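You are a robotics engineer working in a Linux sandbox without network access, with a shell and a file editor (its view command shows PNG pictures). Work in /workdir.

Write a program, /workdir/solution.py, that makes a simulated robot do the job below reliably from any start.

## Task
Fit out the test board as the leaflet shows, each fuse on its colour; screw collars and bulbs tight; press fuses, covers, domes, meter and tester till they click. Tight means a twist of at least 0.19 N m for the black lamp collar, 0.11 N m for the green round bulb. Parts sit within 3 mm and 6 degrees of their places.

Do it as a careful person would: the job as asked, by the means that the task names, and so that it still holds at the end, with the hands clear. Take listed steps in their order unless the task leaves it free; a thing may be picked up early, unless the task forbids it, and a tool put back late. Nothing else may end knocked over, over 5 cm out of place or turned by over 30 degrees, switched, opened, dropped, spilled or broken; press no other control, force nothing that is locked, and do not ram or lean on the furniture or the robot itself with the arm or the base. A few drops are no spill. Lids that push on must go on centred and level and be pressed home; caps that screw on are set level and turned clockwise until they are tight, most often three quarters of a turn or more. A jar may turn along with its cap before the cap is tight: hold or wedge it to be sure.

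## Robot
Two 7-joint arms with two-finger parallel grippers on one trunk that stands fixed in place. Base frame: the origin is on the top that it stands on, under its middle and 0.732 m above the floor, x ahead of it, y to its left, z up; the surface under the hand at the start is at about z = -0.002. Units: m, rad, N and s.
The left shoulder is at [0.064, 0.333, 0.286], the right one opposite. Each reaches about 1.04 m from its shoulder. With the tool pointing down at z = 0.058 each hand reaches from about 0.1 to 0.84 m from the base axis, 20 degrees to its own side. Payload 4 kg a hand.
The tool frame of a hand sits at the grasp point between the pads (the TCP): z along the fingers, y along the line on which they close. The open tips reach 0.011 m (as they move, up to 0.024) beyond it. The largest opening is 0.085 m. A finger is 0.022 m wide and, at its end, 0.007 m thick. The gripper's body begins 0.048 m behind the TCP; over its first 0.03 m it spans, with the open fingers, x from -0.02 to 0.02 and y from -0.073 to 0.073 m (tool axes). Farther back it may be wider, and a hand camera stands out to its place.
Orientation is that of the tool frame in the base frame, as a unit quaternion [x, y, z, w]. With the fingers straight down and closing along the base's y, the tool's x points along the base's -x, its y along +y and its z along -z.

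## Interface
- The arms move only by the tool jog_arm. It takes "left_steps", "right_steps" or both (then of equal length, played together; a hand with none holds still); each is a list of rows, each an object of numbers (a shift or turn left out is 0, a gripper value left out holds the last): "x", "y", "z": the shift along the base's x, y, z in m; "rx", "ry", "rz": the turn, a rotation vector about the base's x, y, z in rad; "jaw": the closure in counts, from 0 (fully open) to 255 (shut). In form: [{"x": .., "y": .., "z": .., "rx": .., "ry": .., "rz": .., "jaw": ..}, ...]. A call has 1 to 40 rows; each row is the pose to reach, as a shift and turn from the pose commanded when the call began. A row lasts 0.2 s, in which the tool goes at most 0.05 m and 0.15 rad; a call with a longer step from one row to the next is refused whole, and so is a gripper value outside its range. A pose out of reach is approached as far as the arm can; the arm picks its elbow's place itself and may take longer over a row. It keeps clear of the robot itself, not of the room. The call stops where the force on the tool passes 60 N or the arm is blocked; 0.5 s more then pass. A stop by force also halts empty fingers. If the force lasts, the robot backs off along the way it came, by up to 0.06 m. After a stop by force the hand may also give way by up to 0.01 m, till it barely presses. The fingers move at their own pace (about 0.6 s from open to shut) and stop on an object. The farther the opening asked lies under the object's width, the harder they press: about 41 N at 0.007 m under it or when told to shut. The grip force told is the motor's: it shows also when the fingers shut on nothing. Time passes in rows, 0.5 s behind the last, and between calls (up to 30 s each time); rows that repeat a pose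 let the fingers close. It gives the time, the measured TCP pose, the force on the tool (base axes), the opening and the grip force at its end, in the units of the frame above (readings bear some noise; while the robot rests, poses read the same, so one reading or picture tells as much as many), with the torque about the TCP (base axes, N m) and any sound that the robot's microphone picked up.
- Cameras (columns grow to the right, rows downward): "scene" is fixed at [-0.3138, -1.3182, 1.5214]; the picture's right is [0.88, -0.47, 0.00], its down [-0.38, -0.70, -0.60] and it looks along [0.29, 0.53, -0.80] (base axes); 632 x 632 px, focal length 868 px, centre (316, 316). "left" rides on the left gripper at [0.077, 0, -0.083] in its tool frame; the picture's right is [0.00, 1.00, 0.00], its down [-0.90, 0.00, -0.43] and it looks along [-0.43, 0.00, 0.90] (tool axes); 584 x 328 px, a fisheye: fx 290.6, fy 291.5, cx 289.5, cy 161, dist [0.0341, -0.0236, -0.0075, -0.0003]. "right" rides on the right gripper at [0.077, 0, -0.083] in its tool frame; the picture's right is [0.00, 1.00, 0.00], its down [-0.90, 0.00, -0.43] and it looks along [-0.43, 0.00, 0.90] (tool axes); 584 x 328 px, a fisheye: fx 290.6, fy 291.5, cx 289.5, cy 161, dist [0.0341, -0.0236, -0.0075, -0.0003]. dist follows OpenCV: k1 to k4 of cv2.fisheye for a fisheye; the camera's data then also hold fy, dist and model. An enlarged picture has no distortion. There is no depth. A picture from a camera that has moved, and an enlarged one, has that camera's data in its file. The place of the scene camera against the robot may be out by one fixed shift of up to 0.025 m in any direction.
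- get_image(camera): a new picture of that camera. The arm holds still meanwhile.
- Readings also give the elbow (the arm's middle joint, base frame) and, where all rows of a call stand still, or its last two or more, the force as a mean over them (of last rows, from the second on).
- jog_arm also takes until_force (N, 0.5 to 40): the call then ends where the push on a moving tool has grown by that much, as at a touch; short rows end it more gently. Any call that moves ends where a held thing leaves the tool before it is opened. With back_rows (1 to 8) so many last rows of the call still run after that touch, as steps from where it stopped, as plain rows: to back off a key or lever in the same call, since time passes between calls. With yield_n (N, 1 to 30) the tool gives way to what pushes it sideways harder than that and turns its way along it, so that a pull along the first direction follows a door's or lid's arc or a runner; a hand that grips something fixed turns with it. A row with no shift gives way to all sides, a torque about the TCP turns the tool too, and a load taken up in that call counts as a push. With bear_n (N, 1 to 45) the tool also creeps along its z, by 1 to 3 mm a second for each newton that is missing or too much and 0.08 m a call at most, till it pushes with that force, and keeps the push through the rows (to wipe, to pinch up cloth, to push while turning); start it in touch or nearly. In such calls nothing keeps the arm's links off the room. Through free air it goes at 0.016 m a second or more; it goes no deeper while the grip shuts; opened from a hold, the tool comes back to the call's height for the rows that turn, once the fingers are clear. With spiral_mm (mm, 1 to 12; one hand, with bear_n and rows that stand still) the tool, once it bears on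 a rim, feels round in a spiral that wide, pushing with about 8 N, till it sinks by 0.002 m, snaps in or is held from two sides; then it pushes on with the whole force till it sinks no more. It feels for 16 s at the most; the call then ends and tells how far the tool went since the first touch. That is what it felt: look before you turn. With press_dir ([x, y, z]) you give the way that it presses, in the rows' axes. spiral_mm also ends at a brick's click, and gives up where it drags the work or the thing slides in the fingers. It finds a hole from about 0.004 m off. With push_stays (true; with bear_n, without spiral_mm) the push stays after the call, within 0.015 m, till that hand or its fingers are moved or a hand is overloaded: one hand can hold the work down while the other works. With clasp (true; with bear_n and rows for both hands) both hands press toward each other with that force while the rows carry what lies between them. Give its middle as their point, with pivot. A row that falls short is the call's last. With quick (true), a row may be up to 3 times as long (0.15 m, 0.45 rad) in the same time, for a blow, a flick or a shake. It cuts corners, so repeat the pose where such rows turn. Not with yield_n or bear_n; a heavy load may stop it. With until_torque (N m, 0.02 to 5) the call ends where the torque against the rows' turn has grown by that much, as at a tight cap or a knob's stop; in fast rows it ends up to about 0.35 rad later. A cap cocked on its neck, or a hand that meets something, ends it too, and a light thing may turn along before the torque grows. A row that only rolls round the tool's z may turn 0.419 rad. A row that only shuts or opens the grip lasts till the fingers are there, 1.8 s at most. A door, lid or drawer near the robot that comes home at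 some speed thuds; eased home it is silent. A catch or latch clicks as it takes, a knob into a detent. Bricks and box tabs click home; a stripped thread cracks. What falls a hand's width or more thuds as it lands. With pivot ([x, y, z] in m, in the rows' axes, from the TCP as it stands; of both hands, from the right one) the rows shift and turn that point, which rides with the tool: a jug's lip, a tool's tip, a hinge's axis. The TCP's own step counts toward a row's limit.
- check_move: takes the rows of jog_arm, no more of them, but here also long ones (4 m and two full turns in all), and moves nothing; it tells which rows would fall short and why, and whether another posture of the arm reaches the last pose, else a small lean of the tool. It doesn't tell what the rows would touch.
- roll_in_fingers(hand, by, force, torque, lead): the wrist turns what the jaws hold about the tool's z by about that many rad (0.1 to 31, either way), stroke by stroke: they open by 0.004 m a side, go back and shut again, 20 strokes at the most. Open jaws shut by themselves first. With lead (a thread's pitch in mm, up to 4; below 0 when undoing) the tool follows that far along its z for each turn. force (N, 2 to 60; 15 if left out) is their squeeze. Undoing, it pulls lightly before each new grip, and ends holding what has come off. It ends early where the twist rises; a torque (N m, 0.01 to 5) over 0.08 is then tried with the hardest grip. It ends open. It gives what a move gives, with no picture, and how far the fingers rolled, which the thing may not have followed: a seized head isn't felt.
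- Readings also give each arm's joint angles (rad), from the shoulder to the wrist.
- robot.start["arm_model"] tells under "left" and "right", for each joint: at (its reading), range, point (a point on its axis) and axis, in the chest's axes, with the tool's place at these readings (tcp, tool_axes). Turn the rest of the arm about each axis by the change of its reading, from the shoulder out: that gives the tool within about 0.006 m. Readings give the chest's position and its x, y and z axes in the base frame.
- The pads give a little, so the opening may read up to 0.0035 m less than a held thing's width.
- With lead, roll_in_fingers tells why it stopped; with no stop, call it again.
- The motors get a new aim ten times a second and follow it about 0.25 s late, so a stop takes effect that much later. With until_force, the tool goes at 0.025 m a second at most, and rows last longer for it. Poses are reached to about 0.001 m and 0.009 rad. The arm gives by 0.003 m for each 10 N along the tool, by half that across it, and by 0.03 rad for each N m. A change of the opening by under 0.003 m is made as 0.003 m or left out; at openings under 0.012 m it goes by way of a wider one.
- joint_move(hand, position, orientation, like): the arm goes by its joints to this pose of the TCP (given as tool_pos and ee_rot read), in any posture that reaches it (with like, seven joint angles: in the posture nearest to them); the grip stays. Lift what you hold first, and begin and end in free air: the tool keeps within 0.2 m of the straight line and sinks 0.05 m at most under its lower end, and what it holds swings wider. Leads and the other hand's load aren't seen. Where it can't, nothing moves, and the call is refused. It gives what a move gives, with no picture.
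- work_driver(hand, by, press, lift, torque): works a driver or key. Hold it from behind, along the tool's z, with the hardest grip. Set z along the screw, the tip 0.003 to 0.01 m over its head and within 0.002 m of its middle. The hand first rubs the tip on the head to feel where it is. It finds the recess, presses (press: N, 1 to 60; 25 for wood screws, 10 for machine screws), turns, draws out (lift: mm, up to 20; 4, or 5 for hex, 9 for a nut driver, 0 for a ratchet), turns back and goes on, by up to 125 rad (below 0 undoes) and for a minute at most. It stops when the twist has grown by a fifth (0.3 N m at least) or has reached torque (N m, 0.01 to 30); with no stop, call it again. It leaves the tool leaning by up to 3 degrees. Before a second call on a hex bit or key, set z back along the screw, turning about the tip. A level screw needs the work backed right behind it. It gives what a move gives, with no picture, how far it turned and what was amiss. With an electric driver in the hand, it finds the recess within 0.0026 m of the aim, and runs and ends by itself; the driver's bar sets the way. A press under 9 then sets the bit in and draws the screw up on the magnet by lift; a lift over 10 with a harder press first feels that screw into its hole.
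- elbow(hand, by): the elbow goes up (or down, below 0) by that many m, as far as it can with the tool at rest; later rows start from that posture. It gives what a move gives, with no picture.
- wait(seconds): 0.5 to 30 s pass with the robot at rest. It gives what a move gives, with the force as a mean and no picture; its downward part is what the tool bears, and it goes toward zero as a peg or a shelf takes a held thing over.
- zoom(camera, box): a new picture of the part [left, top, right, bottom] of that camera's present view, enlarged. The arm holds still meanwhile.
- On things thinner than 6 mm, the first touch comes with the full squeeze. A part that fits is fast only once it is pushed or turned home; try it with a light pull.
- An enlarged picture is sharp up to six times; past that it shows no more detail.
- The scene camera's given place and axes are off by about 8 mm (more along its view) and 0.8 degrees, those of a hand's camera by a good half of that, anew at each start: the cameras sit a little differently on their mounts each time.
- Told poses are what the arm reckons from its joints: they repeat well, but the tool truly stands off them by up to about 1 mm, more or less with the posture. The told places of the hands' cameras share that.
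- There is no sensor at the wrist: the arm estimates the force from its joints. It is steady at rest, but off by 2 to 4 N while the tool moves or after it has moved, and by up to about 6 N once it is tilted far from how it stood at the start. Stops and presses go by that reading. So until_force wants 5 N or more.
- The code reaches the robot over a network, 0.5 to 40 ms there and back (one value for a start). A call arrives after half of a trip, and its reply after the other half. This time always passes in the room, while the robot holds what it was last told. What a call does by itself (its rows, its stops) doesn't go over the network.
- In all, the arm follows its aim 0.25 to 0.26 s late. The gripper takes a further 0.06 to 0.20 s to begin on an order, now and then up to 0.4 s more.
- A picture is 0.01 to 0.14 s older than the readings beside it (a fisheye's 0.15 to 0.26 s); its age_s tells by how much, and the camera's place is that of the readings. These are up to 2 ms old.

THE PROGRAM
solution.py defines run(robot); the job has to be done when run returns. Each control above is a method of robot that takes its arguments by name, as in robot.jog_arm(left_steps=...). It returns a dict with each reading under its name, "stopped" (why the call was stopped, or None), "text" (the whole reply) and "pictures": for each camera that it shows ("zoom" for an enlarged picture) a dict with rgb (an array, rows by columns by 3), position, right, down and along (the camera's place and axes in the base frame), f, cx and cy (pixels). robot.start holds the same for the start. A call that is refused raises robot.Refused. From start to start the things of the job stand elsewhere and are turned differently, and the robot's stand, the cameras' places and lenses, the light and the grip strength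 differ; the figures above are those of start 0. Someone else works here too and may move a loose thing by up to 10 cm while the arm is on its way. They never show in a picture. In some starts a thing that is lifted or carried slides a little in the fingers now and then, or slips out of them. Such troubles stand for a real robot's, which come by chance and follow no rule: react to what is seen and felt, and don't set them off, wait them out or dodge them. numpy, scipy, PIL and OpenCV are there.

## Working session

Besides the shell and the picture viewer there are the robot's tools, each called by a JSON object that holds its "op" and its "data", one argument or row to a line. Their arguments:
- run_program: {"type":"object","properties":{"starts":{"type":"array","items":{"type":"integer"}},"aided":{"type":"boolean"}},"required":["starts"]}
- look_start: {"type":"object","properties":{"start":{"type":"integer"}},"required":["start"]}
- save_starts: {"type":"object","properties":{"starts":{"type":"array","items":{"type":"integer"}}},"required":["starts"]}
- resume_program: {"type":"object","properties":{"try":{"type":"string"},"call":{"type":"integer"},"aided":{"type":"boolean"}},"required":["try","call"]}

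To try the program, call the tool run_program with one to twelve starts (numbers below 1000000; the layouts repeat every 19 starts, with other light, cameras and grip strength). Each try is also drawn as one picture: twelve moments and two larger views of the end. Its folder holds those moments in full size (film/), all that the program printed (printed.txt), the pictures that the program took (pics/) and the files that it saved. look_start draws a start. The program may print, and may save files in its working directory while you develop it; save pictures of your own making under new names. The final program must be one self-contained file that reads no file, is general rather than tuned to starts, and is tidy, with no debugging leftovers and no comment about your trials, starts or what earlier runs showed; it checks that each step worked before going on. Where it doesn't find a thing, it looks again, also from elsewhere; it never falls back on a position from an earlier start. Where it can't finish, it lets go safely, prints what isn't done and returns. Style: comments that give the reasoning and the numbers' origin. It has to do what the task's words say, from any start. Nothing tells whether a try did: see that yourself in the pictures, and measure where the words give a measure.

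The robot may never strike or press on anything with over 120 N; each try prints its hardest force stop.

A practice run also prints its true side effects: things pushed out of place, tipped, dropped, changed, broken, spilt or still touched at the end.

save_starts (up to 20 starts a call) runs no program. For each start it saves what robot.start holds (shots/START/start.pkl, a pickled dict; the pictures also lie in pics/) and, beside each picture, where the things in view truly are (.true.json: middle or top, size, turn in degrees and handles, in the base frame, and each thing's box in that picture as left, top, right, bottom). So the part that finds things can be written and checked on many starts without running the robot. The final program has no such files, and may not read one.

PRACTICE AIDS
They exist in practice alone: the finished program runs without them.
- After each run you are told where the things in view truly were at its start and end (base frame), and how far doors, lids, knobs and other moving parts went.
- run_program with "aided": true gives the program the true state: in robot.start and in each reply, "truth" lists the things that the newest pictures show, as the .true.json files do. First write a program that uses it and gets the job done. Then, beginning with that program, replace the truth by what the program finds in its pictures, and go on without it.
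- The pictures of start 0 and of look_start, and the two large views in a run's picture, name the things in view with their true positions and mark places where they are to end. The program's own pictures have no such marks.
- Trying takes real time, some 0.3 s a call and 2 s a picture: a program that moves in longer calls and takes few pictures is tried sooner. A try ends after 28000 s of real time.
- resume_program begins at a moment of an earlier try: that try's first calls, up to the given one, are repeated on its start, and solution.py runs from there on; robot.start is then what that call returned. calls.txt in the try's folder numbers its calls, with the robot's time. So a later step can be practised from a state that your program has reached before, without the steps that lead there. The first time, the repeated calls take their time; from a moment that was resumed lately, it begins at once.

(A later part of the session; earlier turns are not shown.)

View /workdir/view/sc0.png

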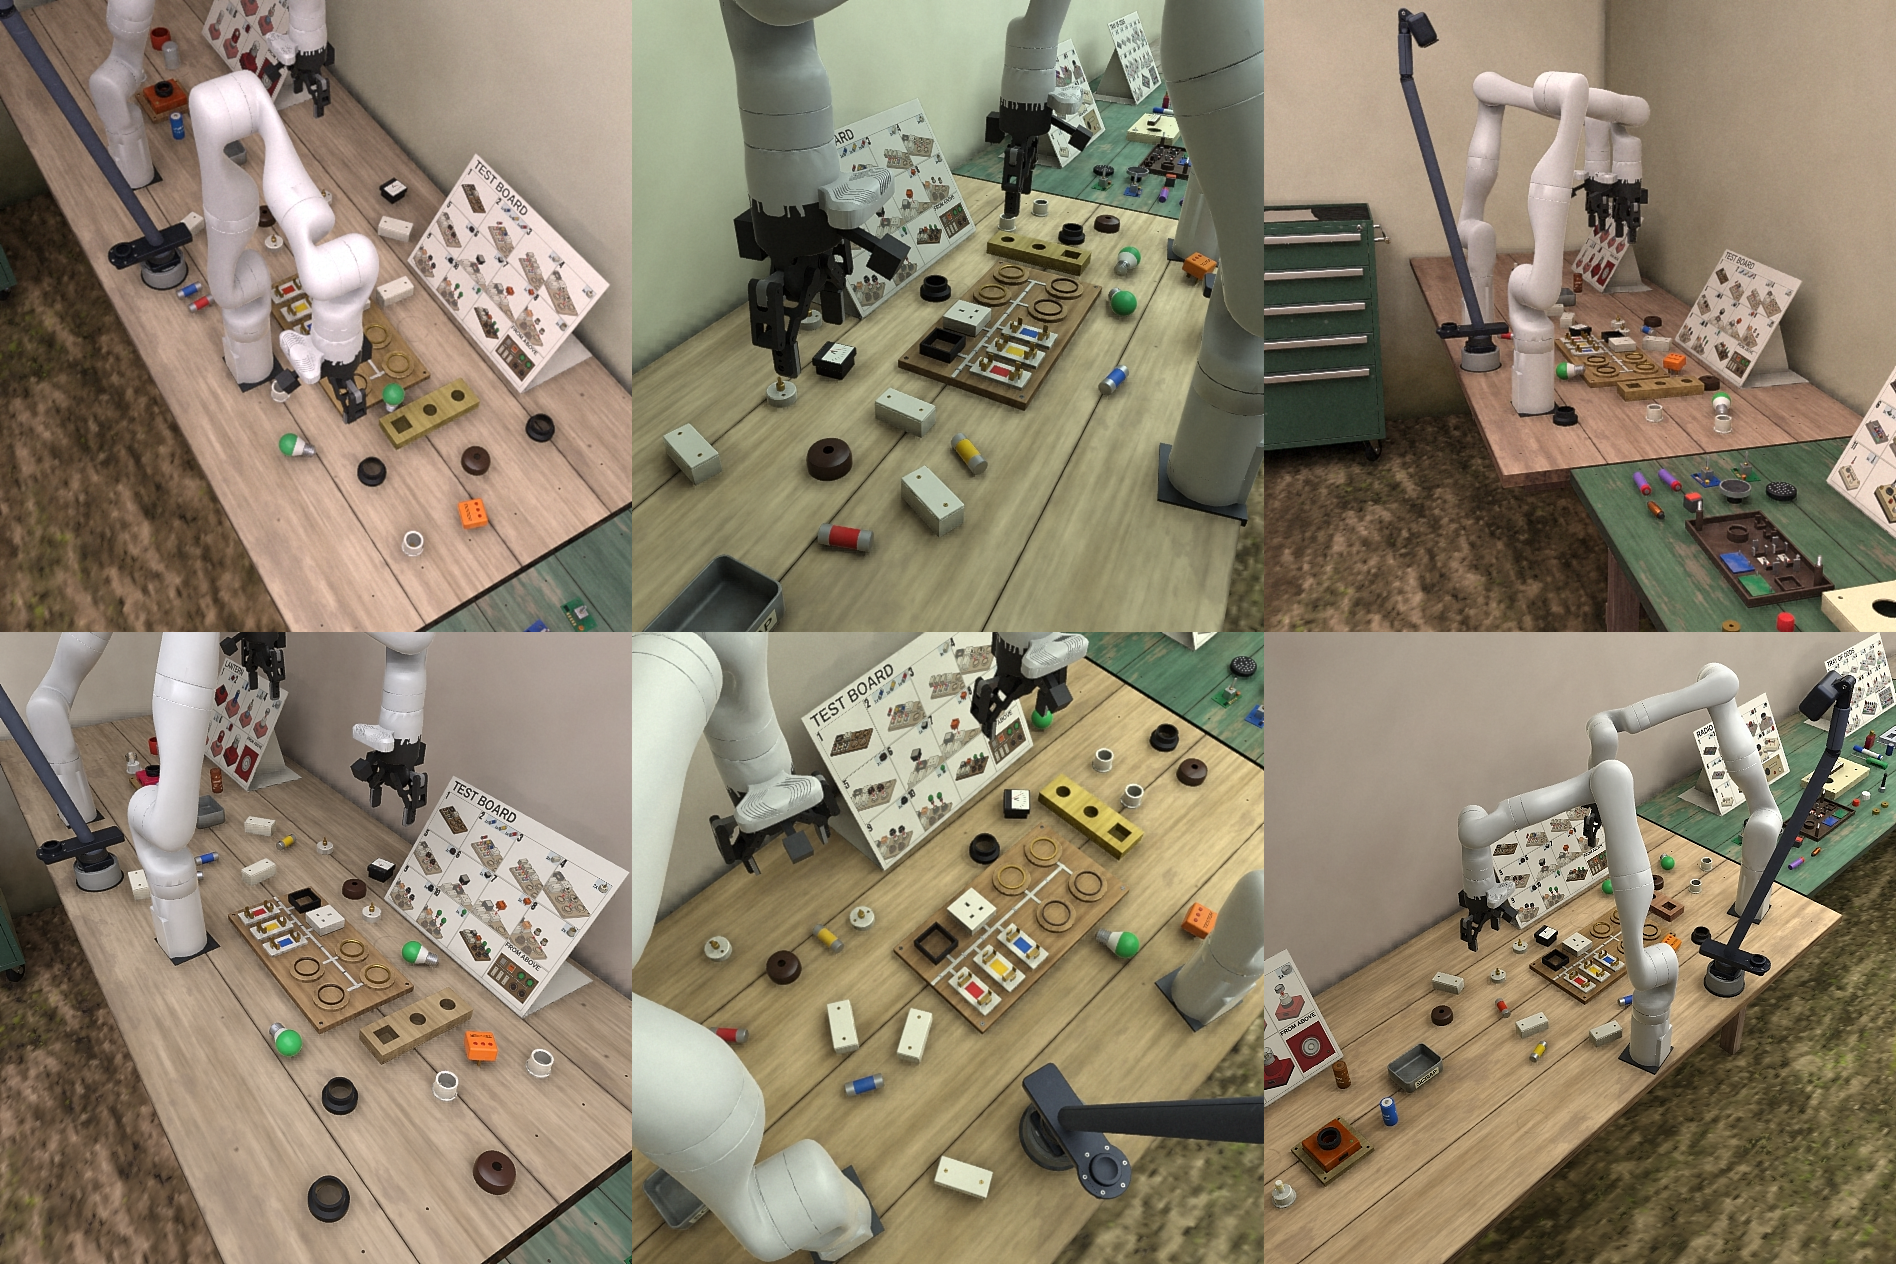

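View /workdir/view/sc1.png

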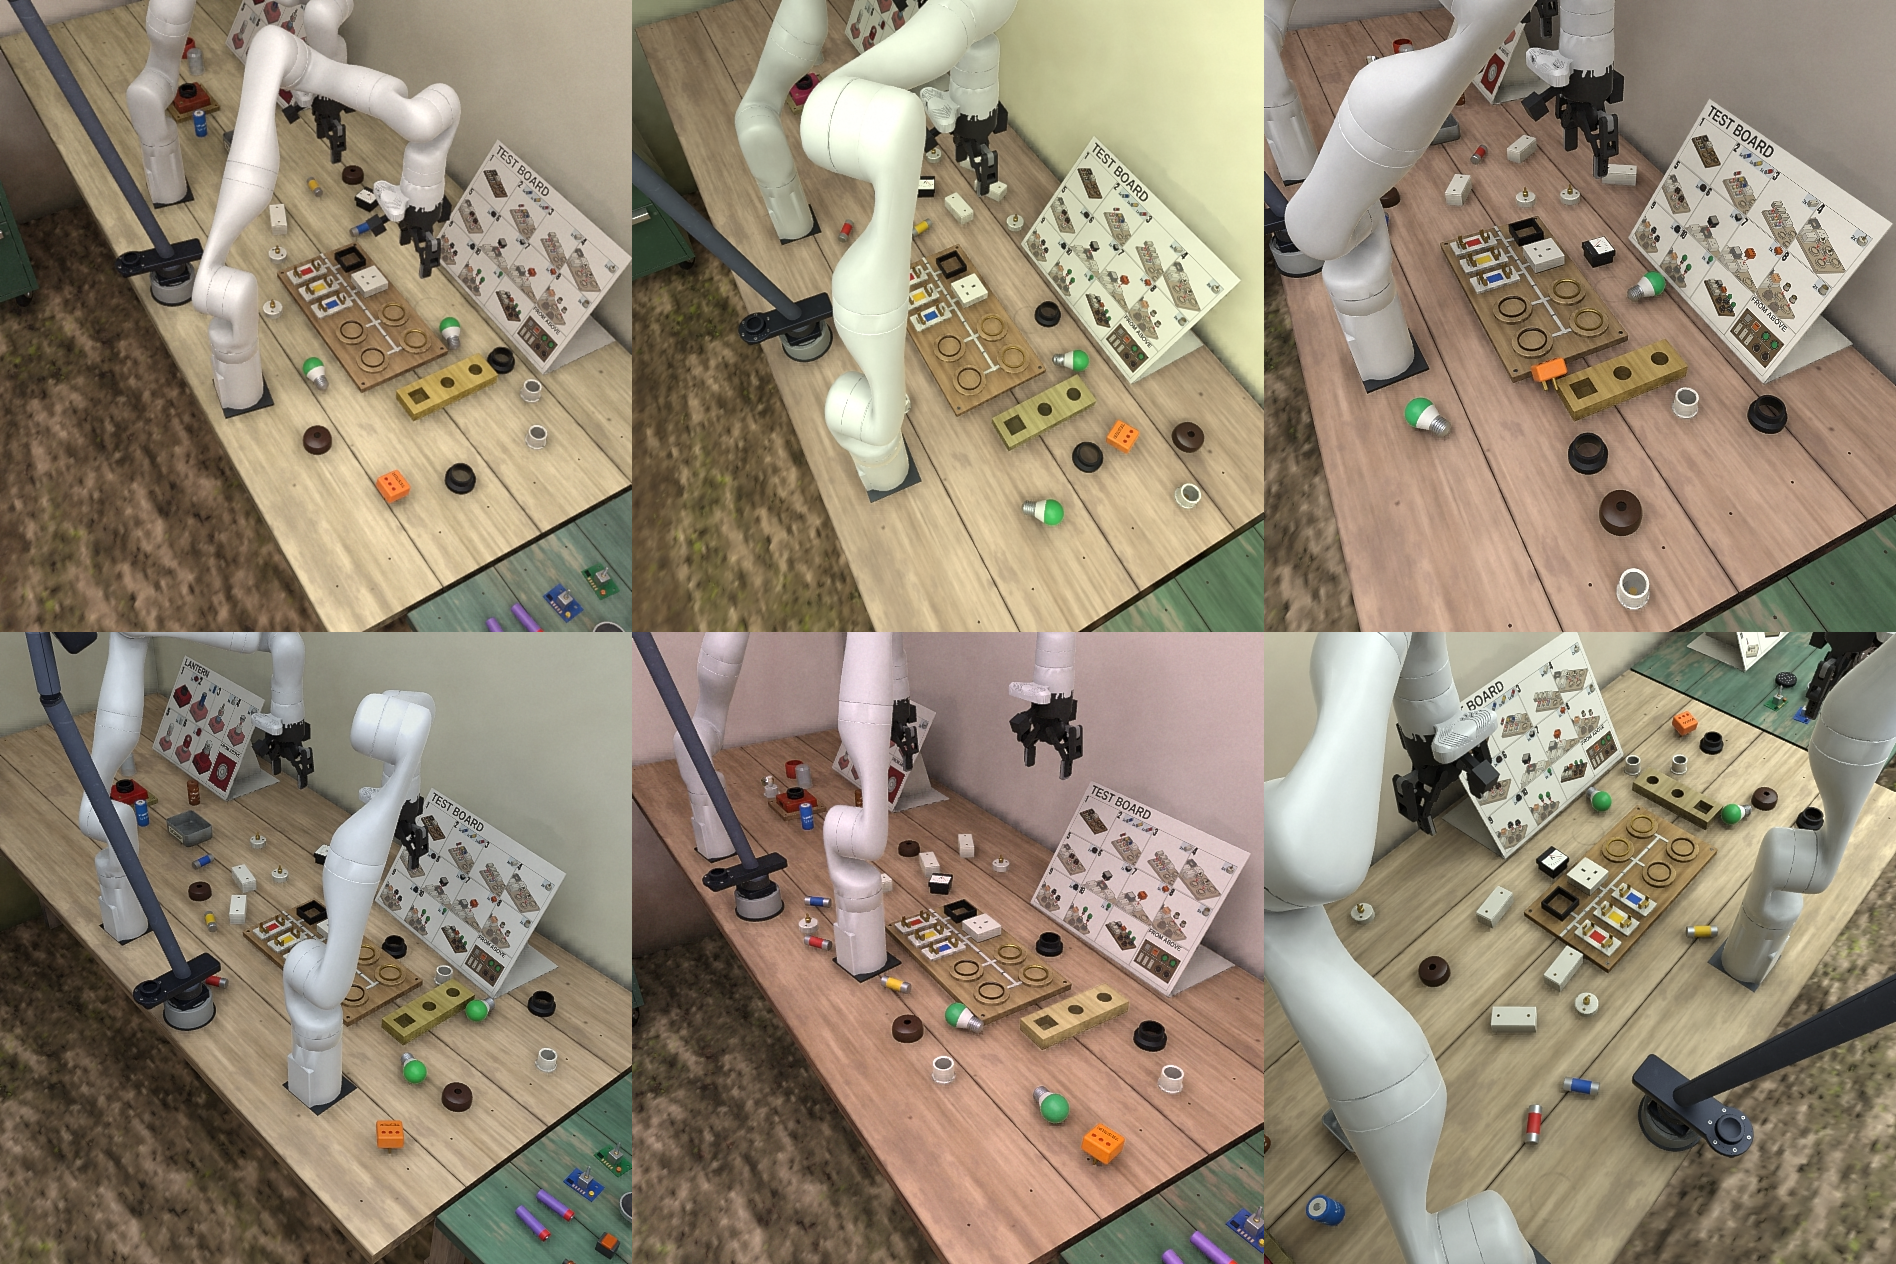

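```bash
cd /workdir; cat > /tmp/t.py <<'E'
import json,pickle
for s in range(19):
    d=pickle.load(open(f'shots/{s}/start.pkl','rb'))
    th={}
    for c in ['scene','left','right']:
        for t in json.load(open(f'shots/{s}/pics/000_{c}.true.json'))['things']:
            th[(t['name'],tuple(t['centre']))]=t
    print('==',s,len(th),'L',d['left_tool_pos'],'R',d['right_tool_pos'],d['left_ee_rot'],d['right_ee_rot'], {c:(p['rgb'].shape[:2],p['f'],p.get('model')) for c,p in d['pictures'].items()})
    if s in (1,4):
        for k in sorted(th): print('  ',{a:b for a,b in th[k].items() if a!='box'})
E
python3 /tmp/t.py
```

```text
== 0 16 L [0.3763, -0.0085, 0.3491] R [0.0616, -0.6754, 0.3577] [0.0, 1.0, 0.0, 0.0] [0.0, 1.0, 0.0, 0.0] {'scene': ((632, 632), 868.2, None), 'right': ((328, 584), 290.6, 'fisheye'), 'left': ((328, 584), 290.6, 'fisheye')}
== 1 16 L [0.4752, 0.5274, 0.248] R [0.3711, 0.0596, 0.2265] [0.0, 1.0, 0.001, 0.0] [0.0, 1.0, 0.0, -0.001] {'scene': ((632, 632), 641.4, None), 'right': ((328, 584), 290.6, 'fisheye'), 'left': ((328, 584), 290.6, 'fisheye')}
   {'name': 'black lamp collar', 'centre': [0.314, -0.313, 0.011], 'size': [0.057, 0.057, 0.029], 'yaw': -140.0, 'tilt': 0, 'foot_top_z': [-0.004, 0.025]}
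   {'name': 'black lamp collar', 'centre': [0.519, 0.005, 0.011], 'size': [0.057, 0.057, 0.029], 'yaw': -86.0, 'tilt': 0, 'foot_top_z': [-0.004, 0.025]}
   {'name': 'blue cartridge fuse', 'centre': [0.185, 0.173, 0.007], 'size': [0.021, 0.058, 0.021], 'yaw': 158.0, 'tilt': 0, 'foot_top_z': [-0.004, 0.018]}
   {'name': 'brown switch dome', 'centre': [0.248, -0.399, 0.009], 'size': [0.057, 0.057, 0.025], 'yaw': -97.0, 'tilt': 0, 'foot_top_z': [-0.004, 0.021]}
   {'name': 'brown switch dome', 'centre': [0.514, 0.452, 0.009], 'size': [0.057, 0.057, 0.025], 'yaw': 110.0, 'tilt': 0, 'foot_top_z': [-0.004, 0.021]}
   {'name': 'orange socket tester', 'centre': [0.062, -0.212, 0.018], 'size': [0.046, 0.046, 0.046], 'yaw': -118.0, 'tilt': 9, 'foot_top_z': [-0.008, 0.044]}
   {'name': 'porcelain fuse cover', 'centre': [0.369, 0.48, 0.012], 'size': [0.036, 0.076, 0.031], 'yaw': -125.0, 'tilt': 0, 'foot_top_z': [-0.004, 0.027]}
   {'name': 'porcelain fuse cover', 'centre': [0.452, 0.345, 0.012], 'size': [0.036, 0.076, 0.031], 'yaw': -103.0, 'tilt': 0, 'foot_top_z': [-0.004, 0.027]}
   {'name': 'porcelain fuse cover', 'centre': [0.677, 0.502, 0.012], 'size': [0.036, 0.076, 0.031], 'yaw': -118.0, 'tilt': 0, 'foot_top_z': [-0.004, 0.027]}
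   {'name': 'porcelain lamp holder', 'centre': [0.404, -0.428, 0.011], 'size': [0.04, 0.04, 0.03], 'yaw': -80.0, 'tilt': 0, 'foot_top_z': [-0.004, 0.026]}
   {'name': 'porcelain lamp holder', 'centre': [0.459, -0.32, 0.011], 'size': [0.04, 0.04, 0.03], 'yaw': 91.0, 'tilt': 0, 'foot_top_z': [-0.004, 0.026]}
   {'name': 'porcelain tumbler switch', 'centre': [0.635, 0.357, 0.016], 'size': [0.042, 0.042, 0.04], 'yaw': 134.0, 'tilt': 0, 'foot_top_z': [-0.004, 0.036]}
   {'name': 'porcelain tumbler switch', 'centre': [0.689, 0.169, 0.016], 'size': [0.042, 0.042, 0.04], 'yaw': 13.0, 'tilt': 0, 'foot_top_z': [-0.004, 0.036]}
   {'name': 'red cartridge fuse', 'centre': [0.443, 0.555, 0.007], 'size': [0.021, 0.058, 0.021], 'yaw': 97.0, 'tilt': 0, 'foot_top_z': [-0.004, 0.018]}
   {'name': 'square volt meter', 'centre': [0.592, 0.27, 0.012], 'size': [0.05, 0.05, 0.032], 'yaw': 88.0, 'tilt': 0, 'foot_top_z': [-0.004, 0.028]}
   {'name': 'yellow cartridge fuse', 'centre': [0.349, 0.388, 0.007], 'size': [0.021, 0.058, 0.021], 'yaw': -134.0, 'tilt': 0, 'foot_top_z': [-0.004, 0.018]}
== 2 16 L [0.3968, 0.2314, 0.3166] R [0.3628, -0.0993, 0.3445] [0.0, 1.0, -0.001, 0.0] [0.0, 1.0, 0.0, 0.0] {'scene': ((632, 632), 868.2, None), 'right': ((328, 584), 290.6, 'fisheye'), 'left': ((328, 584), 290.6, 'fisheye')}
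== 3 16 L [0.4593, -0.032, 0.359] R [0.4456, -0.5013, 0.2584] [-0.001, 1.0, 0.0, 0.001] [0.0, 1.0, 0.0, 0.001] {'scene': ((632, 632), 563.0, None), 'right': ((328, 584), 290.6, 'fisheye'), 'left': ((328, 584), 290.6, 'fisheye')}
== 4 16 L [0.4299, 0.1623, 0.3139] R [0.4937, -0.2255, 0.2848] [0.001, 1.0, 0.0, -0.001] [-0.001, 1.0, 0.0, 0.001] {'scene': ((632, 632), 636.1, None), 'right': ((328, 584), 290.6, 'fisheye'), 'left': ((328, 584), 290.6, 'fisheye')}
   {'name': 'black lamp collar', 'centre': [0.485, -0.182, 0.009], 'size': [0.057, 0.057, 0.029], 'yaw': -39.0, 'tilt': 0, 'foot_top_z': [-0.006, 0.023]}
   {'name': 'black lamp collar', 'centre': [0.528, -0.644, 0.009], 'size': [0.057, 0.057, 0.029], 'yaw': -61.0, 'tilt': 0, 'foot_top_z': [-0.006, 0.023]}
   {'name': 'blue cartridge fuse', 'centre': [0.208, 0.212, 0.005], 'size': [0.021, 0.058, 0.021], 'yaw': -14.0, 'tilt': 0, 'foot_top_z': [-0.006, 0.016]}
   {'name': 'brown switch dome', 'centre': [0.43, -0.633, 0.007], 'size': [0.057, 0.057, 0.025], 'yaw': -149.0, 'tilt': 0, 'foot_top_z': [-0.006, 0.019]}
   {'name': 'brown switch dome', 'centre': [0.455, 0.236, 0.007], 'size': [0.057, 0.057, 0.025], 'yaw': -97.0, 'tilt': 0, 'foot_top_z': [-0.006, 0.019]}
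   {'name': 'orange socket tester', 'centre': [0.16, -0.405, 0.016], 'size': [0.046, 0.046, 0.046], 'yaw': -61.0, 'tilt': 9, 'foot_top_z': [-0.01, 0.042]}
   {'name': 'porcelain fuse cover', 'centre': [0.015, 0.153, 0.01], 'size': [0.036, 0.076, 0.031], 'yaw': 132.0, 'tilt': 0, 'foot_top_z': [-0.006, 0.025]}
   {'name': 'porcelain fuse cover', 'centre': [0.235, 0.107, 0.01], 'size': [0.036, 0.076, 0.031], 'yaw': -136.0, 'tilt': 0, 'foot_top_z': [-0.006, 0.025]}
   {'name': 'porcelain fuse cover', 'centre': [0.307, 0.198, 0.01], 'size': [0.036, 0.076, 0.031], 'yaw': 73.0, 'tilt': 0, 'foot_top_z': [-0.006, 0.025]}
   {'name': 'porcelain lamp holder', 'centre': [0.44, -0.49, 0.009], 'size': [0.04, 0.04, 0.03], 'yaw': -54.0, 'tilt': 0, 'foot_top_z': [-0.006, 0.024]}
   {'name': 'porcelain lamp holder', 'centre': [0.542, -0.497, 0.009], 'size': [0.04, 0.04, 0.03], 'yaw': 91.0, 'tilt': 0, 'foot_top_z': [-0.006, 0.024]}
   {'name': 'porcelain tumbler switch', 'centre': [0.471, 0.079, 0.014], 'size': [0.042, 0.042, 0.04], 'yaw': -83.0, 'tilt': 0, 'foot_top_z': [-0.006, 0.034]}
   {'name': 'porcelain tumbler switch', 'centre': [0.544, 0.317, 0.014], 'size': [0.042, 0.042, 0.04], 'yaw': -158.0, 'tilt': 0, 'foot_top_z': [-0.006, 0.034]}
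   {'name': 'red cartridge fuse', 'centre': [0.39, 0.36, 0.005], 'size': [0.021, 0.058, 0.021], 'yaw': 146.0, 'tilt': 0, 'foot_top_z': [-0.006, 0.016]}
   {'name': 'square volt meter', 'centre': [0.537, -0.286, 0.01], 'size': [0.05, 0.05, 0.032], 'yaw': 147.0, 'tilt': 0, 'foot_top_z': [-0.006, 0.026]}
   {'name': 'yellow cartridge fuse', 'centre': [0.465, 0.148, 0.005], 'size': [0.021, 0.058, 0.021], 'yaw': 107.0, 'tilt': 0, 'foot_top_z': [-0.006, 0.016]}
== 5 16 L [0.4785, 0.4048, 0.2499] R [0.448, -0.1043, 0.2603] [-0.001, 1.0, 0.0, 0.0] [0.0, 1.0, 0.0, 0.001] {'scene': ((632, 632), 868.2, None), 'right': ((328, 584), 290.6, 'fisheye'), 'left': ((328, 584), 290.6, 'fisheye')}
== 6 16 L [0.3752, 0.0218, 0.2774] R [0.4062, -0.3599, 0.293] [0.0, 1.0, 0.0, -0.001] [0.0, 1.0, 0.001, -0.001] {'scene': ((632, 632), 868.2, None), 'right': ((328, 584), 290.6, 'fisheye'), 'left': ((328, 584), 290.6, 'fisheye')}
== 7 16 L [0.5314, 0.5372, 0.2585] R [0.3757, -0.0198, 0.3552] [0.001, 1.0, 0.001, 0.001] [0.0, 1.0, 0.0, 0.0] {'scene': ((632, 632), 561.2, None), 'right': ((328, 584), 290.6, 'fisheye'), 'left': ((328, 584), 290.6, 'fisheye')}
== 8 16 L [0.5403, 0.0554, 0.3241] R [0.4301, -0.3325, 0.2668] [0.0, 1.0, 0.0, 0.0] [0.0, 1.0, 0.0, 0.001] {'scene': ((632, 632), 605.4, None), 'right': ((328, 584), 290.6, 'fisheye'), 'left': ((328, 584), 290.6, 'fisheye')}
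== 9 16 L [0.4868, 0.2417, 0.274] R [0.4325, -0.1562, 0.2721] [-0.002, 1.0, 0.001, 0.002] [-0.001, 1.0, 0.001, -0.001] {'scene': ((632, 632), 868.2, None), 'right': ((328, 584), 290.6, 'fisheye'), 'left': ((328, 584), 290.6, 'fisheye')}
== 10 16 L [0.3745, -0.0364, 0.2647] R [0.4298, -0.4562, 0.3546] [0.0, 1.0, 0.0, 0.0] [0.0, 1.0, 0.0, 0.0] {'scene': ((632, 632), 734.6, None), 'right': ((328, 584), 290.6, 'fisheye'), 'left': ((328, 584), 290.6, 'fisheye')}
== 11 16 L [0.4581, -0.0433, 0.3599] R [0.1862, -0.6568, 0.3231] [0.0, 1.0, -0.001, 0.0] [0.0, 1.0, 0.0, 0.0] {'scene': ((632, 632), 584.8, None), 'right': ((328, 584), 290.6, 'fisheye'), 'left': ((328, 584), 290.6, 'fisheye')}
== 12 16 L [0.437, 0.1426, 0.3268] R [0.3725, -0.2698, 0.3511] [0.0, 1.0, -0.001, 0.0] [0.0, 1.0, 0.0, 0.0] {'scene': ((632, 632), 749.7, None), 'right': ((328, 584), 290.6, 'fisheye'), 'left': ((328, 584), 290.6, 'fisheye')}
== 13 16 L [0.437, 0.3229, 0.2957] R [0.3715, -0.0568, 0.3076] [-0.001, 1.0, 0.0, 0.0] [0.0, 1.0, 0.0, 0.0] {'scene': ((632, 632), 857.3, None), 'right': ((328, 584), 290.6, 'fisheye'), 'left': ((328, 584), 290.6, 'fisheye')}
== 14 16 L [0.4863, 0.2417, 0.2947] R [0.4259, -0.1719, 0.2825] [0.0, 1.0, -0.001, 0.001] [0.0, 1.0, 0.001, -0.001] {'scene': ((632, 632), 695.0, None), 'right': ((328, 584), 290.6, 'fisheye'), 'left': ((328, 584), 290.6, 'fisheye')}
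== 15 16 L [0.3734, -0.0478, 0.2512] R [0.4967, -0.5972, 0.2673] [0.0, 1.0, 0.0, 0.0] [0.0, 1.0, -0.001, 0.001] {'scene': ((632, 632), 566.2, None), 'right': ((328, 584), 290.6, 'fisheye'), 'left': ((328, 584), 290.6, 'fisheye')}
== 16 16 L [0.534, 0.4505, 0.2489] R [0.3743, -0.0346, 0.2844] [-0.002, 1.0, -0.002, 0.001] [-0.001, 1.0, 0.0, 0.0] {'scene': ((632, 632), 522.5, None), 'right': ((328, 584), 290.6, 'fisheye'), 'left': ((328, 584), 290.6, 'fisheye')}
== 17 16 L [0.4599, -0.0023, 0.3595] R [0.4153, -0.5226, 0.3221] [0.0, 1.0, -0.001, 0.0] [0.0, 1.0, 0.0, 0.0] {'scene': ((632, 632), 512.9, None), 'right': ((328, 584), 290.6, 'fisheye'), 'left': ((328, 584), 290.6, 'fisheye')}
== 18 16 L [0.5422, 0.0284, 0.2964] R [0.2379, -0.7712, 0.266] [0.001, 1.0, 0.0, 0.0] [0.0, 1.0, 0.0, 0.001] {'scene': ((632, 632), 667.0, None), 'right': ((328, 584), 290.6, 'fisheye'), 'left': ((328, 584), 290.6, 'fisheye')}
```

```bash
cd /workdir; cat > solution.py <<'E'
import numpy as np, pickle
from PIL import Image
def run(robot):
    print([m for m in dir(robot) if not m.startswith('_')])
    print(robot.start.keys())
    print(robot.start.get('truth'))
    def z(cam,box,name):
        r=robot.zoom(camera=cam,box=box)
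        p=r['pictures']['zoom']
        print(name,{k:v for k,v in p.items() if k!='rgb'},p['rgb'].shape, r['t'] if 't' in r else None)
        print(r['text'])
        Image.fromarray(p['rgb']).save(name+'.png')
    z('scene',[350,95,632,385],'leaf')
    z('scene',[395,105,515,225],'l1')
    z('scene',[500,165,632,295],'l2')
    z('scene',[355,170,485,300],'l3')
    z('scene',[440,240,580,380],'l4')
    z('scene',[170,200,370,400],'board')
    z('scene',[260,300,430,440],'rack')
E
```

```text
(no output)
```

{"op": "run_program", "data": {
  "starts": [8],
  "aided": true
}}

```text
start 8: the program ran to its end; ended at 1 s after 7 calls; force stops 0; side effects: none; picture: runs/002_start8/film.png
truly, at the start (base frame, m): porcelain tumbler switch middle [0.546, -0.071, 0.015], turned -24.0 degrees; porcelain lamp holder middle [0.21, -0.839, 0.01], turned 110.0 degrees; porcelain tumbler switch middle [0.457, -0.034, 0.015], turned 65.0 degrees; porcelain lamp holder middle [0.429, -0.648, 0.01], turned 72.0 degrees; red cartridge fuse middle [0.441, 0.186, 0.006], turned -44.0 degrees; yellow cartridge fuse middle [0.119, -0.086, 0.006], turned 177.0 degrees; blue cartridge fuse middle [0.162, 0.026, 0.006], turned 161.0 degrees; porcelain fuse cover middle [0.681, -0.056, 0.011], turned 55.0 degrees; porcelain fuse cover middle [0.538, 0.152, 0.011], turned 122.0 degrees; porcelain fuse cover middle [0.341, 0.06, 0.011], turned -38.0 degrees; brown switch dome middle [0.197, 0.119, 0.008], turned 178.0 degrees; brown switch dome middle [0.25, -0.747, 0.008], turned -107.0 degrees; square volt meter middle [0.496, -0.275, 0.011], turned -95.0 degrees; orange socket tester middle [0.272, -0.507, 0.017], turned 175.0 degrees; black lamp collar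 middle [0.526, -0.722, 0.01], turned 10.0 degrees; black lamp collar middle [0.257, -0.649, 0.01], turned -26.0 degrees
truly, at the end (base frame, m): porcelain tumbler switch middle [0.546, -0.071, 0.015], turned -24.0 degrees; porcelain lamp holder middle [0.21, -0.839, 0.01], turned 110.0 degrees; porcelain tumbler switch middle [0.457, -0.034, 0.015], turned 65.0 degrees; porcelain lamp holder middle [0.429, -0.648, 0.01], turned 72.0 degrees; red cartridge fuse middle [0.441, 0.186, 0.006], turned -44.0 degrees; yellow cartridge fuse middle [0.119, -0.086, 0.006], turned 177.0 degrees; blue cartridge fuse middle [0.162, 0.026, 0.006], turned 161.0 degrees; porcelain fuse cover middle [0.681, -0.056, 0.011], turned 55.0 degrees; porcelain fuse cover middle [0.538, 0.152, 0.011], turned 122.0 degrees; porcelain fuse cover middle [0.341, 0.06, 0.011], turned -38.0 degrees; brown switch dome middle [0.197, 0.119, 0.008], turned 178.0 degrees; brown switch dome middle [0.25, -0.747, 0.008], turned -107.0 degrees; square volt meter middle [0.496, -0.275, 0.011], turned -95.0 degrees; orange socket tester middle [0.272, -0.507, 0.017], turned 175.0 degrees; black lamp collar middle [0.526, -0.722, 0.01], turned 10.0 degrees; black lamp collar middle [0.257, -0.649, 0.01], turned -26.0 degrees
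mp collar', 'centre': [0.526, -0.722, 0.01], 'size': [0.057, 0.057, 0.029], 'yaw': 10.0, 'tilt': 0, 'foot_top_z': [-0.005, 0.024]}, {'name': 'black lamp collar', 'centre': [0.257, -0.649, 0.01], 'size': [0.057, 0.057, 0.029], 'yaw': -26.0, 'tilt': 0, 'foot_top_z': [-0.005, 0.024]}]
leaf {'position': array([-7.000e-04, -1.060e+00,  7.438e-01]), 'right': array([ 0.8699, -0.4932,  0.    ]), 'down': array([-0.3508, -0.6187, -0.7029]), 'along': array([ 0.3467,  0.6115, -0.7113]), 'f': 1319.3, 'cx': -56.7, 'cy': 481.6, 'age_s': 0.045} (632, 632, 3) None
2.18 times; it has an f, cx and cy of its own
l1 {'position': array([-7.000e-04, -1.060e+00,  7.438e-01]), 'right': array([ 0.8699, -0.4932,  0.    ]), 'down': array([-0.3508, -0.6187, -0.7029]), 'along': array([ 0.3467,  0.6115, -0.7113]), 'f': 3188.3, 'cx': -416.1, 'cy': 1111.3, 'age_s': 0.023} (632, 632, 3) None
5.27 times; it has an f, cx and cy of its own
l2 {'position': array([-7.000e-04, -1.060e+00,  7.438e-01]), 'right': array([ 0.8699, -0.4932,  0.    ]), 'down': array([-0.3508, -0.6187, -0.7029]), 'along': array([ 0.3467,  0.6115, -0.7113]), 'f': 2898.5, 'cx': -881.0, 'cy': 727.8, 'age_s': 0.043} (632, 632, 3) None
4.79 times; it has an f, cx and cy of its own
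l3 {'position': array([-7.000e-04, -1.060e+00,  7.438e-01]), 'right': array([ 0.8699, -0.4932,  0.    ]), 'down': array([-0.3508, -0.6187, -0.7029]), 'along': array([ 0.3467,  0.6115, -0.7113]), 'f': 2943.1, 'cx': -189.6, 'cy': 709.8, 'age_s': 0.044} (632, 632, 3) None
4.86 times; it has an f, cx and cy of its own
l4 {'position': array([-7.000e-04, -1.060e+00,  7.438e-01]), 'right': array([ 0.8699, -0.4932,  0.    ]), 'down': array([-0.3508, -0.6187, -0.7029]), 'along': array([ 0.3467,  0.6115, -0.7113]), 'f': 2732.8, 'cx': -559.8, 'cy': 343.1, 'age_s': 0.021} (632, 632, 3) None
4.51 times; it has an f, cx and cy of its own
board {'position': array([-7.000e-04, -1.060e+00,  7.438e-01]), 'right': array([ 0.8699, -0.4932,  0.    ]), 'down': array([-0.3508, -0.6187, -0.7029]), 'along': array([ 0.3467,  0.6115, -0.7113]), 'f': 1913.0, 'cx': 461.4, 'cy': 366.6, 'age_s': 0.045} (632, 632, 3) None
3.16 times; it has an f, cx and cy of its own
rack {'position': array([-7.000e-04, -1.060e+00,  7.438e-01]), 'right': array([ 0.8699, -0.4932,  0.    ]), 'down': array([-0.3508, -0.6187, -0.7029]), 'along': array([ 0.3467,  0.6115, -0.7113]), 'f': 2250.6, 'cx': 208.2, 'cy': 115.2, 'age_s': 0.042} (632, 632, 3) None
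3.72 times; it has an f, cx and cy of its own
```

```bash
cd /workdir; ls -R runs/002_start8; head -c 1500 runs/002_start8/printed.txt; cat runs/002_start8/calls.txt; cat > mont.py <<'E'
import sys
from PIL import Image
out=sys.argv[1]; n=int(sys.argv[2]); fs=sys.argv[3:]
ims=[Image.open(f).convert('RGB') for f in fs]
w=max(i.width for i in ims);h=max(i.height for i in ims)
W=Image.new('RGB',(w*n,h*((len(ims)+n-1)//n)))
for k,i in enumerate(ims): W.paste(i,(w*(k%n),h*(k//n)))
W.save(out)
E
R=runs/002_start8; python3 mont.py view/a.png 2 $R/l1.png $R/l2.png $R/l3.png $R/l4.png; python3 mont.py view/b.png 3 $R/leaf.png $R/board.png $R/rack.png
```

```text
runs/002_start8:
board.png
calls.txt
film
film.png
l1.png
l2.png
l3.png
l4.png
leaf.png
pics
printed.txt
rack.png
solution.py

runs/002_start8/film:
00_0s.png
01_0s.png
02_0s.png
03_0s.png
04_0s.png
05_0s.png
06_1s.png
07_1s.png
08_1s.png
09_1s.png
10_1s.png
11_1s.png

runs/002_start8/pics:
000_left.json
000_left.png
000_right.json
000_right.png
000_scene.json
000_scene.png
001_zoom.json
001_zoom.png
002_zoom.json
002_zoom.png
003_zoom.json
003_zoom.png
004_zoom.json
004_zoom.png
005_zoom.json
005_zoom.png
006_zoom.json
006_zoom.png
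007_zoom.json
007_zoom.png
['Refused', 'start']
dict_keys(['stopped', 'text', 't', 'left_tool_pos', 'left_ee_rot', 'left_ft_force', 'left_ft_torque', 'left_grip_width', 'left_grip_force', 'left_joint angles', 'left_elbow', 'right_tool_pos', 'right_ee_rot', 'right_ft_force', 'right_ft_torque', 'right_grip_width', 'right_grip_force', 'right_joint angles', 'right_elbow', 'chest position', 'chest axes', 'truth', 'pictures', 'arm_model'])
[{'name': 'porcelain tumbler switch', 'centre': [0.546, -0.071, 0.015], 'size': [0.042, 0.042, 0.04], 'yaw': -24.0, 'tilt': 0, 'foot_top_z': [-0.005, 0.035]}, {'name': 'porcelain lamp holder', 'centre': [0.21, -0.839, 0.01], 'size': [0.04, 0.04, 0.03], 'yaw': 110.0, 'tilt': 0, 'foot_top_z': [-0.005, 0.025]}, {'name': 'porcelain tumbler switch', 'centre': [0.457, -0.034, 0.015], 'size': [0.042, 0.042, 0.04], 'yaw': 65.0, 'tilt': 0, 'foot_top_z': [-0.005, 0.035]}, {'name': 'porcelain lamp holder', 'centre': [0.429, -0.648, 0.01], 'size': [0.04, 0.04, 0.03], 'yaw': 72.0, 'tilt': 0, 'foot_top_z': [-0.005, 0.025]}, {'name': 'red cartridge fuse', 'centre': [0.441, 0.186, 0.006], 'size': [0.021, 0.058, 0.021], 'yaw': -44.0, 'tilt': 0, 'foot_top_z': [-0.005, 0.016]}, {'name': 'yellow cartridge fuse', 'centre': [0.119, -0.086, 0.006], 'size': [0.021, 0.058, 0.021], 'yaw': 177.0, 'tilt': 0, 'foot_top_z': [-0.005, 0.016]}, {'name': 'blue cartridge fuse', 'centre': [0.162, 0.026, 0.006], 'size': [0.021, 0.058, 0.021], 'yaw': 161.0, 'tilt': 0, 'foot_top_z': [-0.005, 0.016]}, {'name': '1 0.0 s zoom
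2 0.2 s zoom
3 0.5 s zoom
4 0.7 s zoom
5 0.9 s zoom
6 1.1 s zoom
7 1.3 s zoom
```

View /workdir/view/a.png

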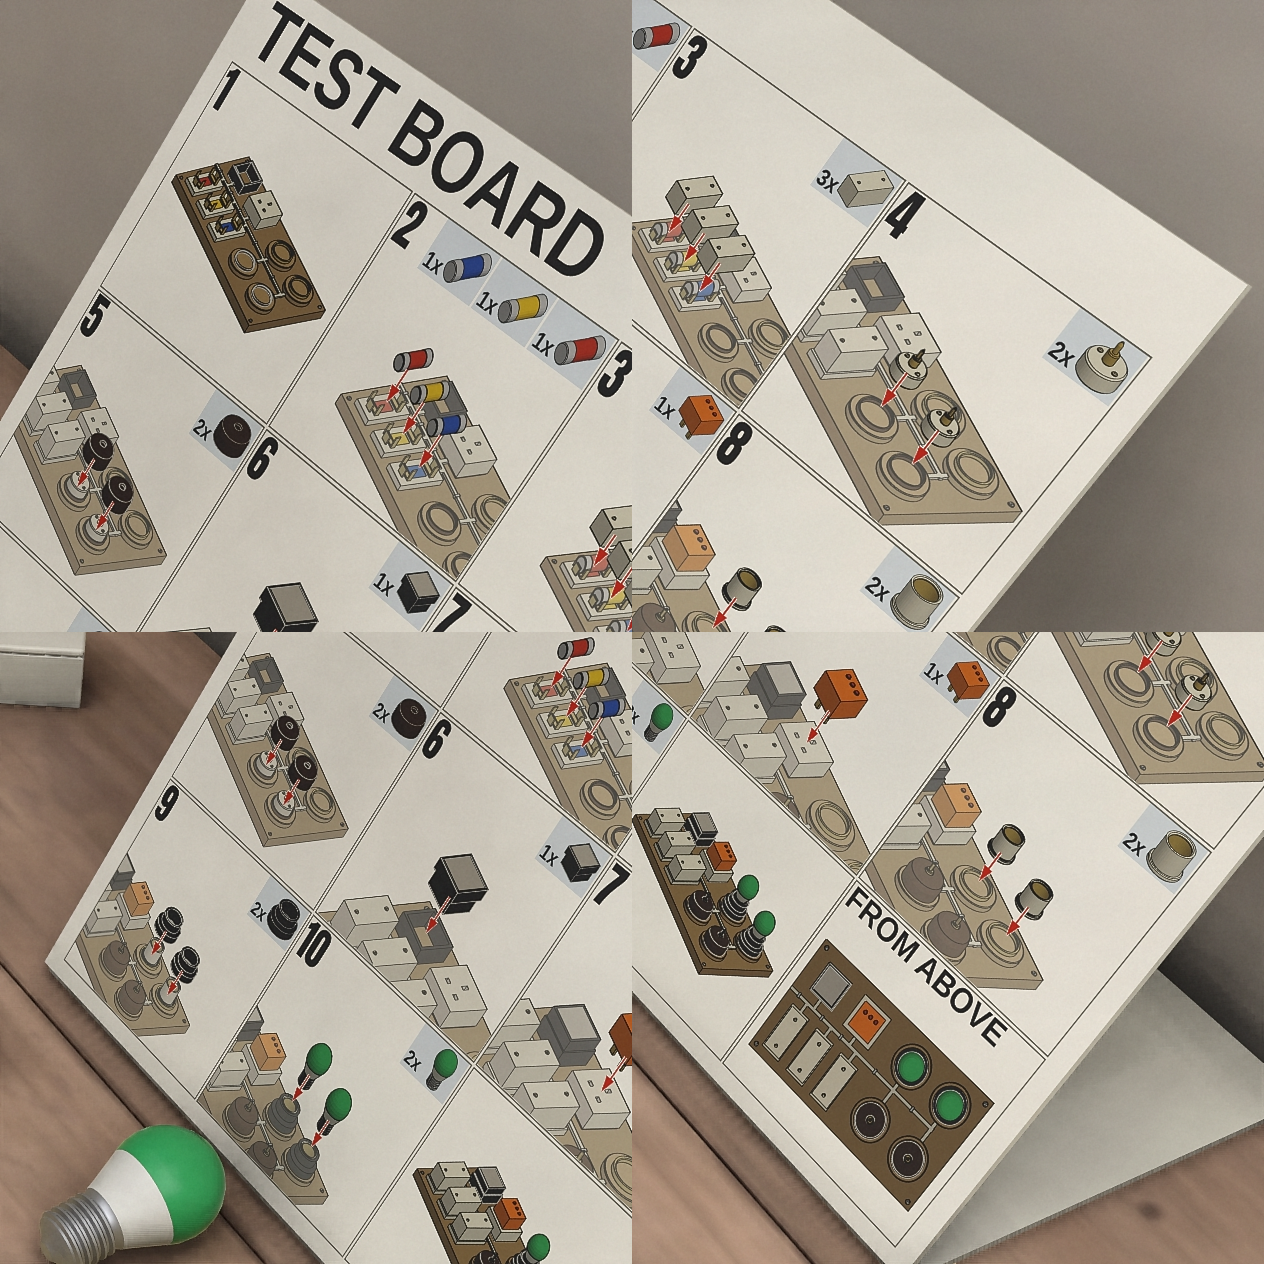

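View /workdir/view/b.png

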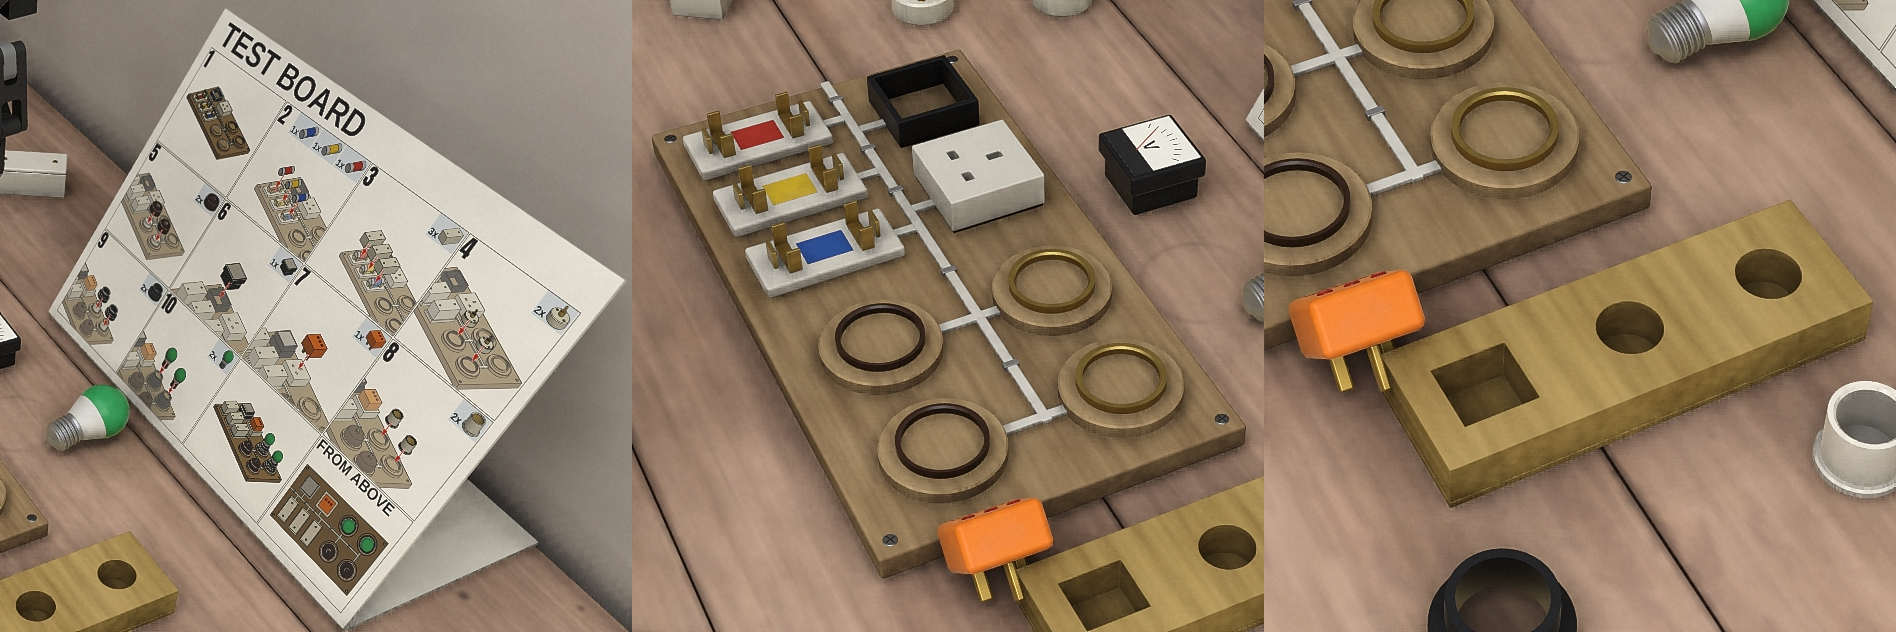

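View /workdir/runs/002_start8/film.png

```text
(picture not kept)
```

{"op": "save_starts", "data": {
  "starts": [19,20,21,38,39]
}}

```text
shots/19: start.pkl, pics/000_scene.true.json, pics/000_right.true.json, pics/000_left.true.json
shots/20: start.pkl, pics/000_scene.true.json, pics/000_right.true.json, pics/000_left.true.json
shots/21: start.pkl, pics/000_scene.true.json, pics/000_right.true.json, pics/000_left.true.json
shots/38: start.pkl, pics/000_scene.true.json, pics/000_right.true.json, pics/000_left.true.json
shots/39: start.pkl, pics/000_scene.true.json, pics/000_right.true.json, pics/000_left.true.json
```

```bash
cd /workdir; pip list 2>/dev/null | head -50; which gcc g++ cc; cat > lay.py <<'E'
import json,pickle,numpy as np,cv2
def truth(s):
    th={}
    for c in ['scene','left','right']:
        for t in json.load(open(f'/workdir/shots/{s}/pics/000_{c}.true.json'))['things']:
            th[(t['name'],tuple(t['centre']))]=t
    return list(th.values())
if __name__=='__main__':
  for s in list(range(19)):
    T=truth(s); P=np.array([t['centre'][:2] for t in T])
    dr=np.hypot(*(P-[.06,-.33]).T); dl=np.hypot(*(P-[.06,.33]).T); dm=np.minimum(dr,dl); dp=np.hypot(*(P-[0,0]).T)
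    D=np.hypot(*(P[:,None]-P[None]).transpose(2,0,1))+np.eye(len(P))
    sh=lambda t:t['name'].split()[-1]
    print(s,'z',T[0]['foot_top_z'][0],'near',[(sh(T[i]),round(float(dm[i]),3)) for i in np.where(dm<.17)[0]],'far',[(sh(T[i]),round(float(dm[i]),3)) for i in np.where(dm>.62)[0]],'pole',[(sh(T[i]),P[i].tolist()) for i in np.where(dp<.15)[0]],'minD %.3f'%D.min(),'x %.2f %.2f y %.2f %.2f'%(P[:,0].min(),P[:,0].max(),P[:,1].min(),P[:,1].max()),[(sh(t),t['tilt']) for t in T if t['tilt'] not in (0,9)])
E
python3 lay.py
```

```text
0 z -0.002 near [('holder', 0.096)] far [] pole [('fuse', [0.033, -0.132]), ('fuse', [0.024, -0.086]), ('cover', [0.099, 0.087])] minD 0.047 x 0.02 0.59 y -0.84 0.09 []
1 z -0.004 near [('tester', 0.118)] far [('switch', 0.649), ('cover', 0.641)] pole [] minD 0.094 x 0.06 0.69 y -0.43 0.56 []
2 z -0.001 near [('fuse', 0.128), ('collar', 0.118), ('collar', 0.114)] far [] pole [] minD 0.078 x 0.09 0.58 y -0.58 0.44 []
3 z -0.002 near [] far [('holder', 0.713), ('dome', 0.722)] pole [('cover', [0.06, -0.098])] minD 0.084 x -0.02 0.56 y -1.04 -0.03 []
4 z -0.006 near [('tester', 0.125)] far [] pole [] minD 0.069 x 0.01 0.54 y -0.64 0.36 []
5 z -0.005 near [('cover', 0.116)] far [] pole [] minD 0.082 x 0.13 0.63 y -0.47 0.49 []
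6 z -0.006 near [] far [] pole [('fuse', [0.062, -0.08])] minD 0.095 x 0.06 0.64 y -0.67 0.26 []
7 z -0.002 near [('holder', 0.128), ('fuse', 0.133)] far [] pole [] minD 0.072 x 0.13 0.62 y -0.60 0.41 []
8 z -0.005 near [] far [('cover', 0.679)] pole [('fuse', [0.119, -0.086])] minD 0.096 x 0.12 0.68 y -0.84 0.19 [('tester', 48)]
9 z -0.001 near [] far [] pole [('fuse', [0.09, 0.034])] minD 0.074 x 0.06 0.59 y -0.59 0.43 []
10 z -0.005 near [('fuse', 0.117), ('fuse', 0.114)] far [('holder', 0.642), ('tester', 0.639)] pole [('fuse', [0.109, -0.074])] minD 0.077 x -0.03 0.55 y -0.97 0.00 []
11 z 0.0 near [('fuse', 0.099)] far [('switch', 0.691), ('tester', 0.666)] pole [] minD 0.082 x 0.14 0.70 y -0.81 0.15 []
12 z 0.0 near [('holder', 0.098), ('tester', 0.166)] far [] pole [] minD 0.082 x 0.16 0.60 y -0.66 0.37 []
13 z -0.008 near [('holder', 0.103), ('cover', 0.161), ('dome', 0.111)] far [] pole [('fuse', [0.018, 0.139])] minD 0.083 x 0.02 0.58 y -0.55 0.37 []
14 z -0.006 near [('fuse', 0.123), ('dome', 0.142)] far [('cover', 0.63)] pole [('tester', [0.138, 0.007]), ('collar', [0.113, -0.078])] minD 0.077 x 0.11 0.67 y -0.48 0.42 []
15 z -0.005 near [('switch', 0.109), ('tester', 0.143)] far [('dome', 0.67)] pole [('switch', [0.106, -0.068]), ('cover', [0.102, 0.098])] minD 0.065 x 0.10 0.51 y -0.85 0.11 []
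16 z -0.007 near [('dome', 0.131)] far [] pole [('switch', [0.097, 0.087])] minD 0.073 x 0.09 0.61 y -0.58 0.46 []
17 z -0.001 near [('switch', 0.112)] far [('dome', 0.762), ('tester', 0.819), ('collar', 0.85), ('collar', 0.738)] pole [] minD 0.074 x 0.02 0.57 y -1.09 -0.14 []
18 z 0.0 near [('holder', 0.117), ('cover', 0.143)] far [('collar', 0.789), ('collar', 0.697)] pole [] minD 0.092 x 0.13 0.74 y -0.83 0.07 []which: no gcc in (/usr/local/sbin:/usr/local/bin:/usr/sbin:/usr/bin:/sbin:/bin)
which: no g++ in (/usr/local/sbin:/usr/local/bin:/usr/sbin:/usr/bin:/sbin:/bin)
which: no cc in (/usr/local/sbin:/usr/local/bin:/usr/sbin:/usr/bin:/sbin:/bin)
```

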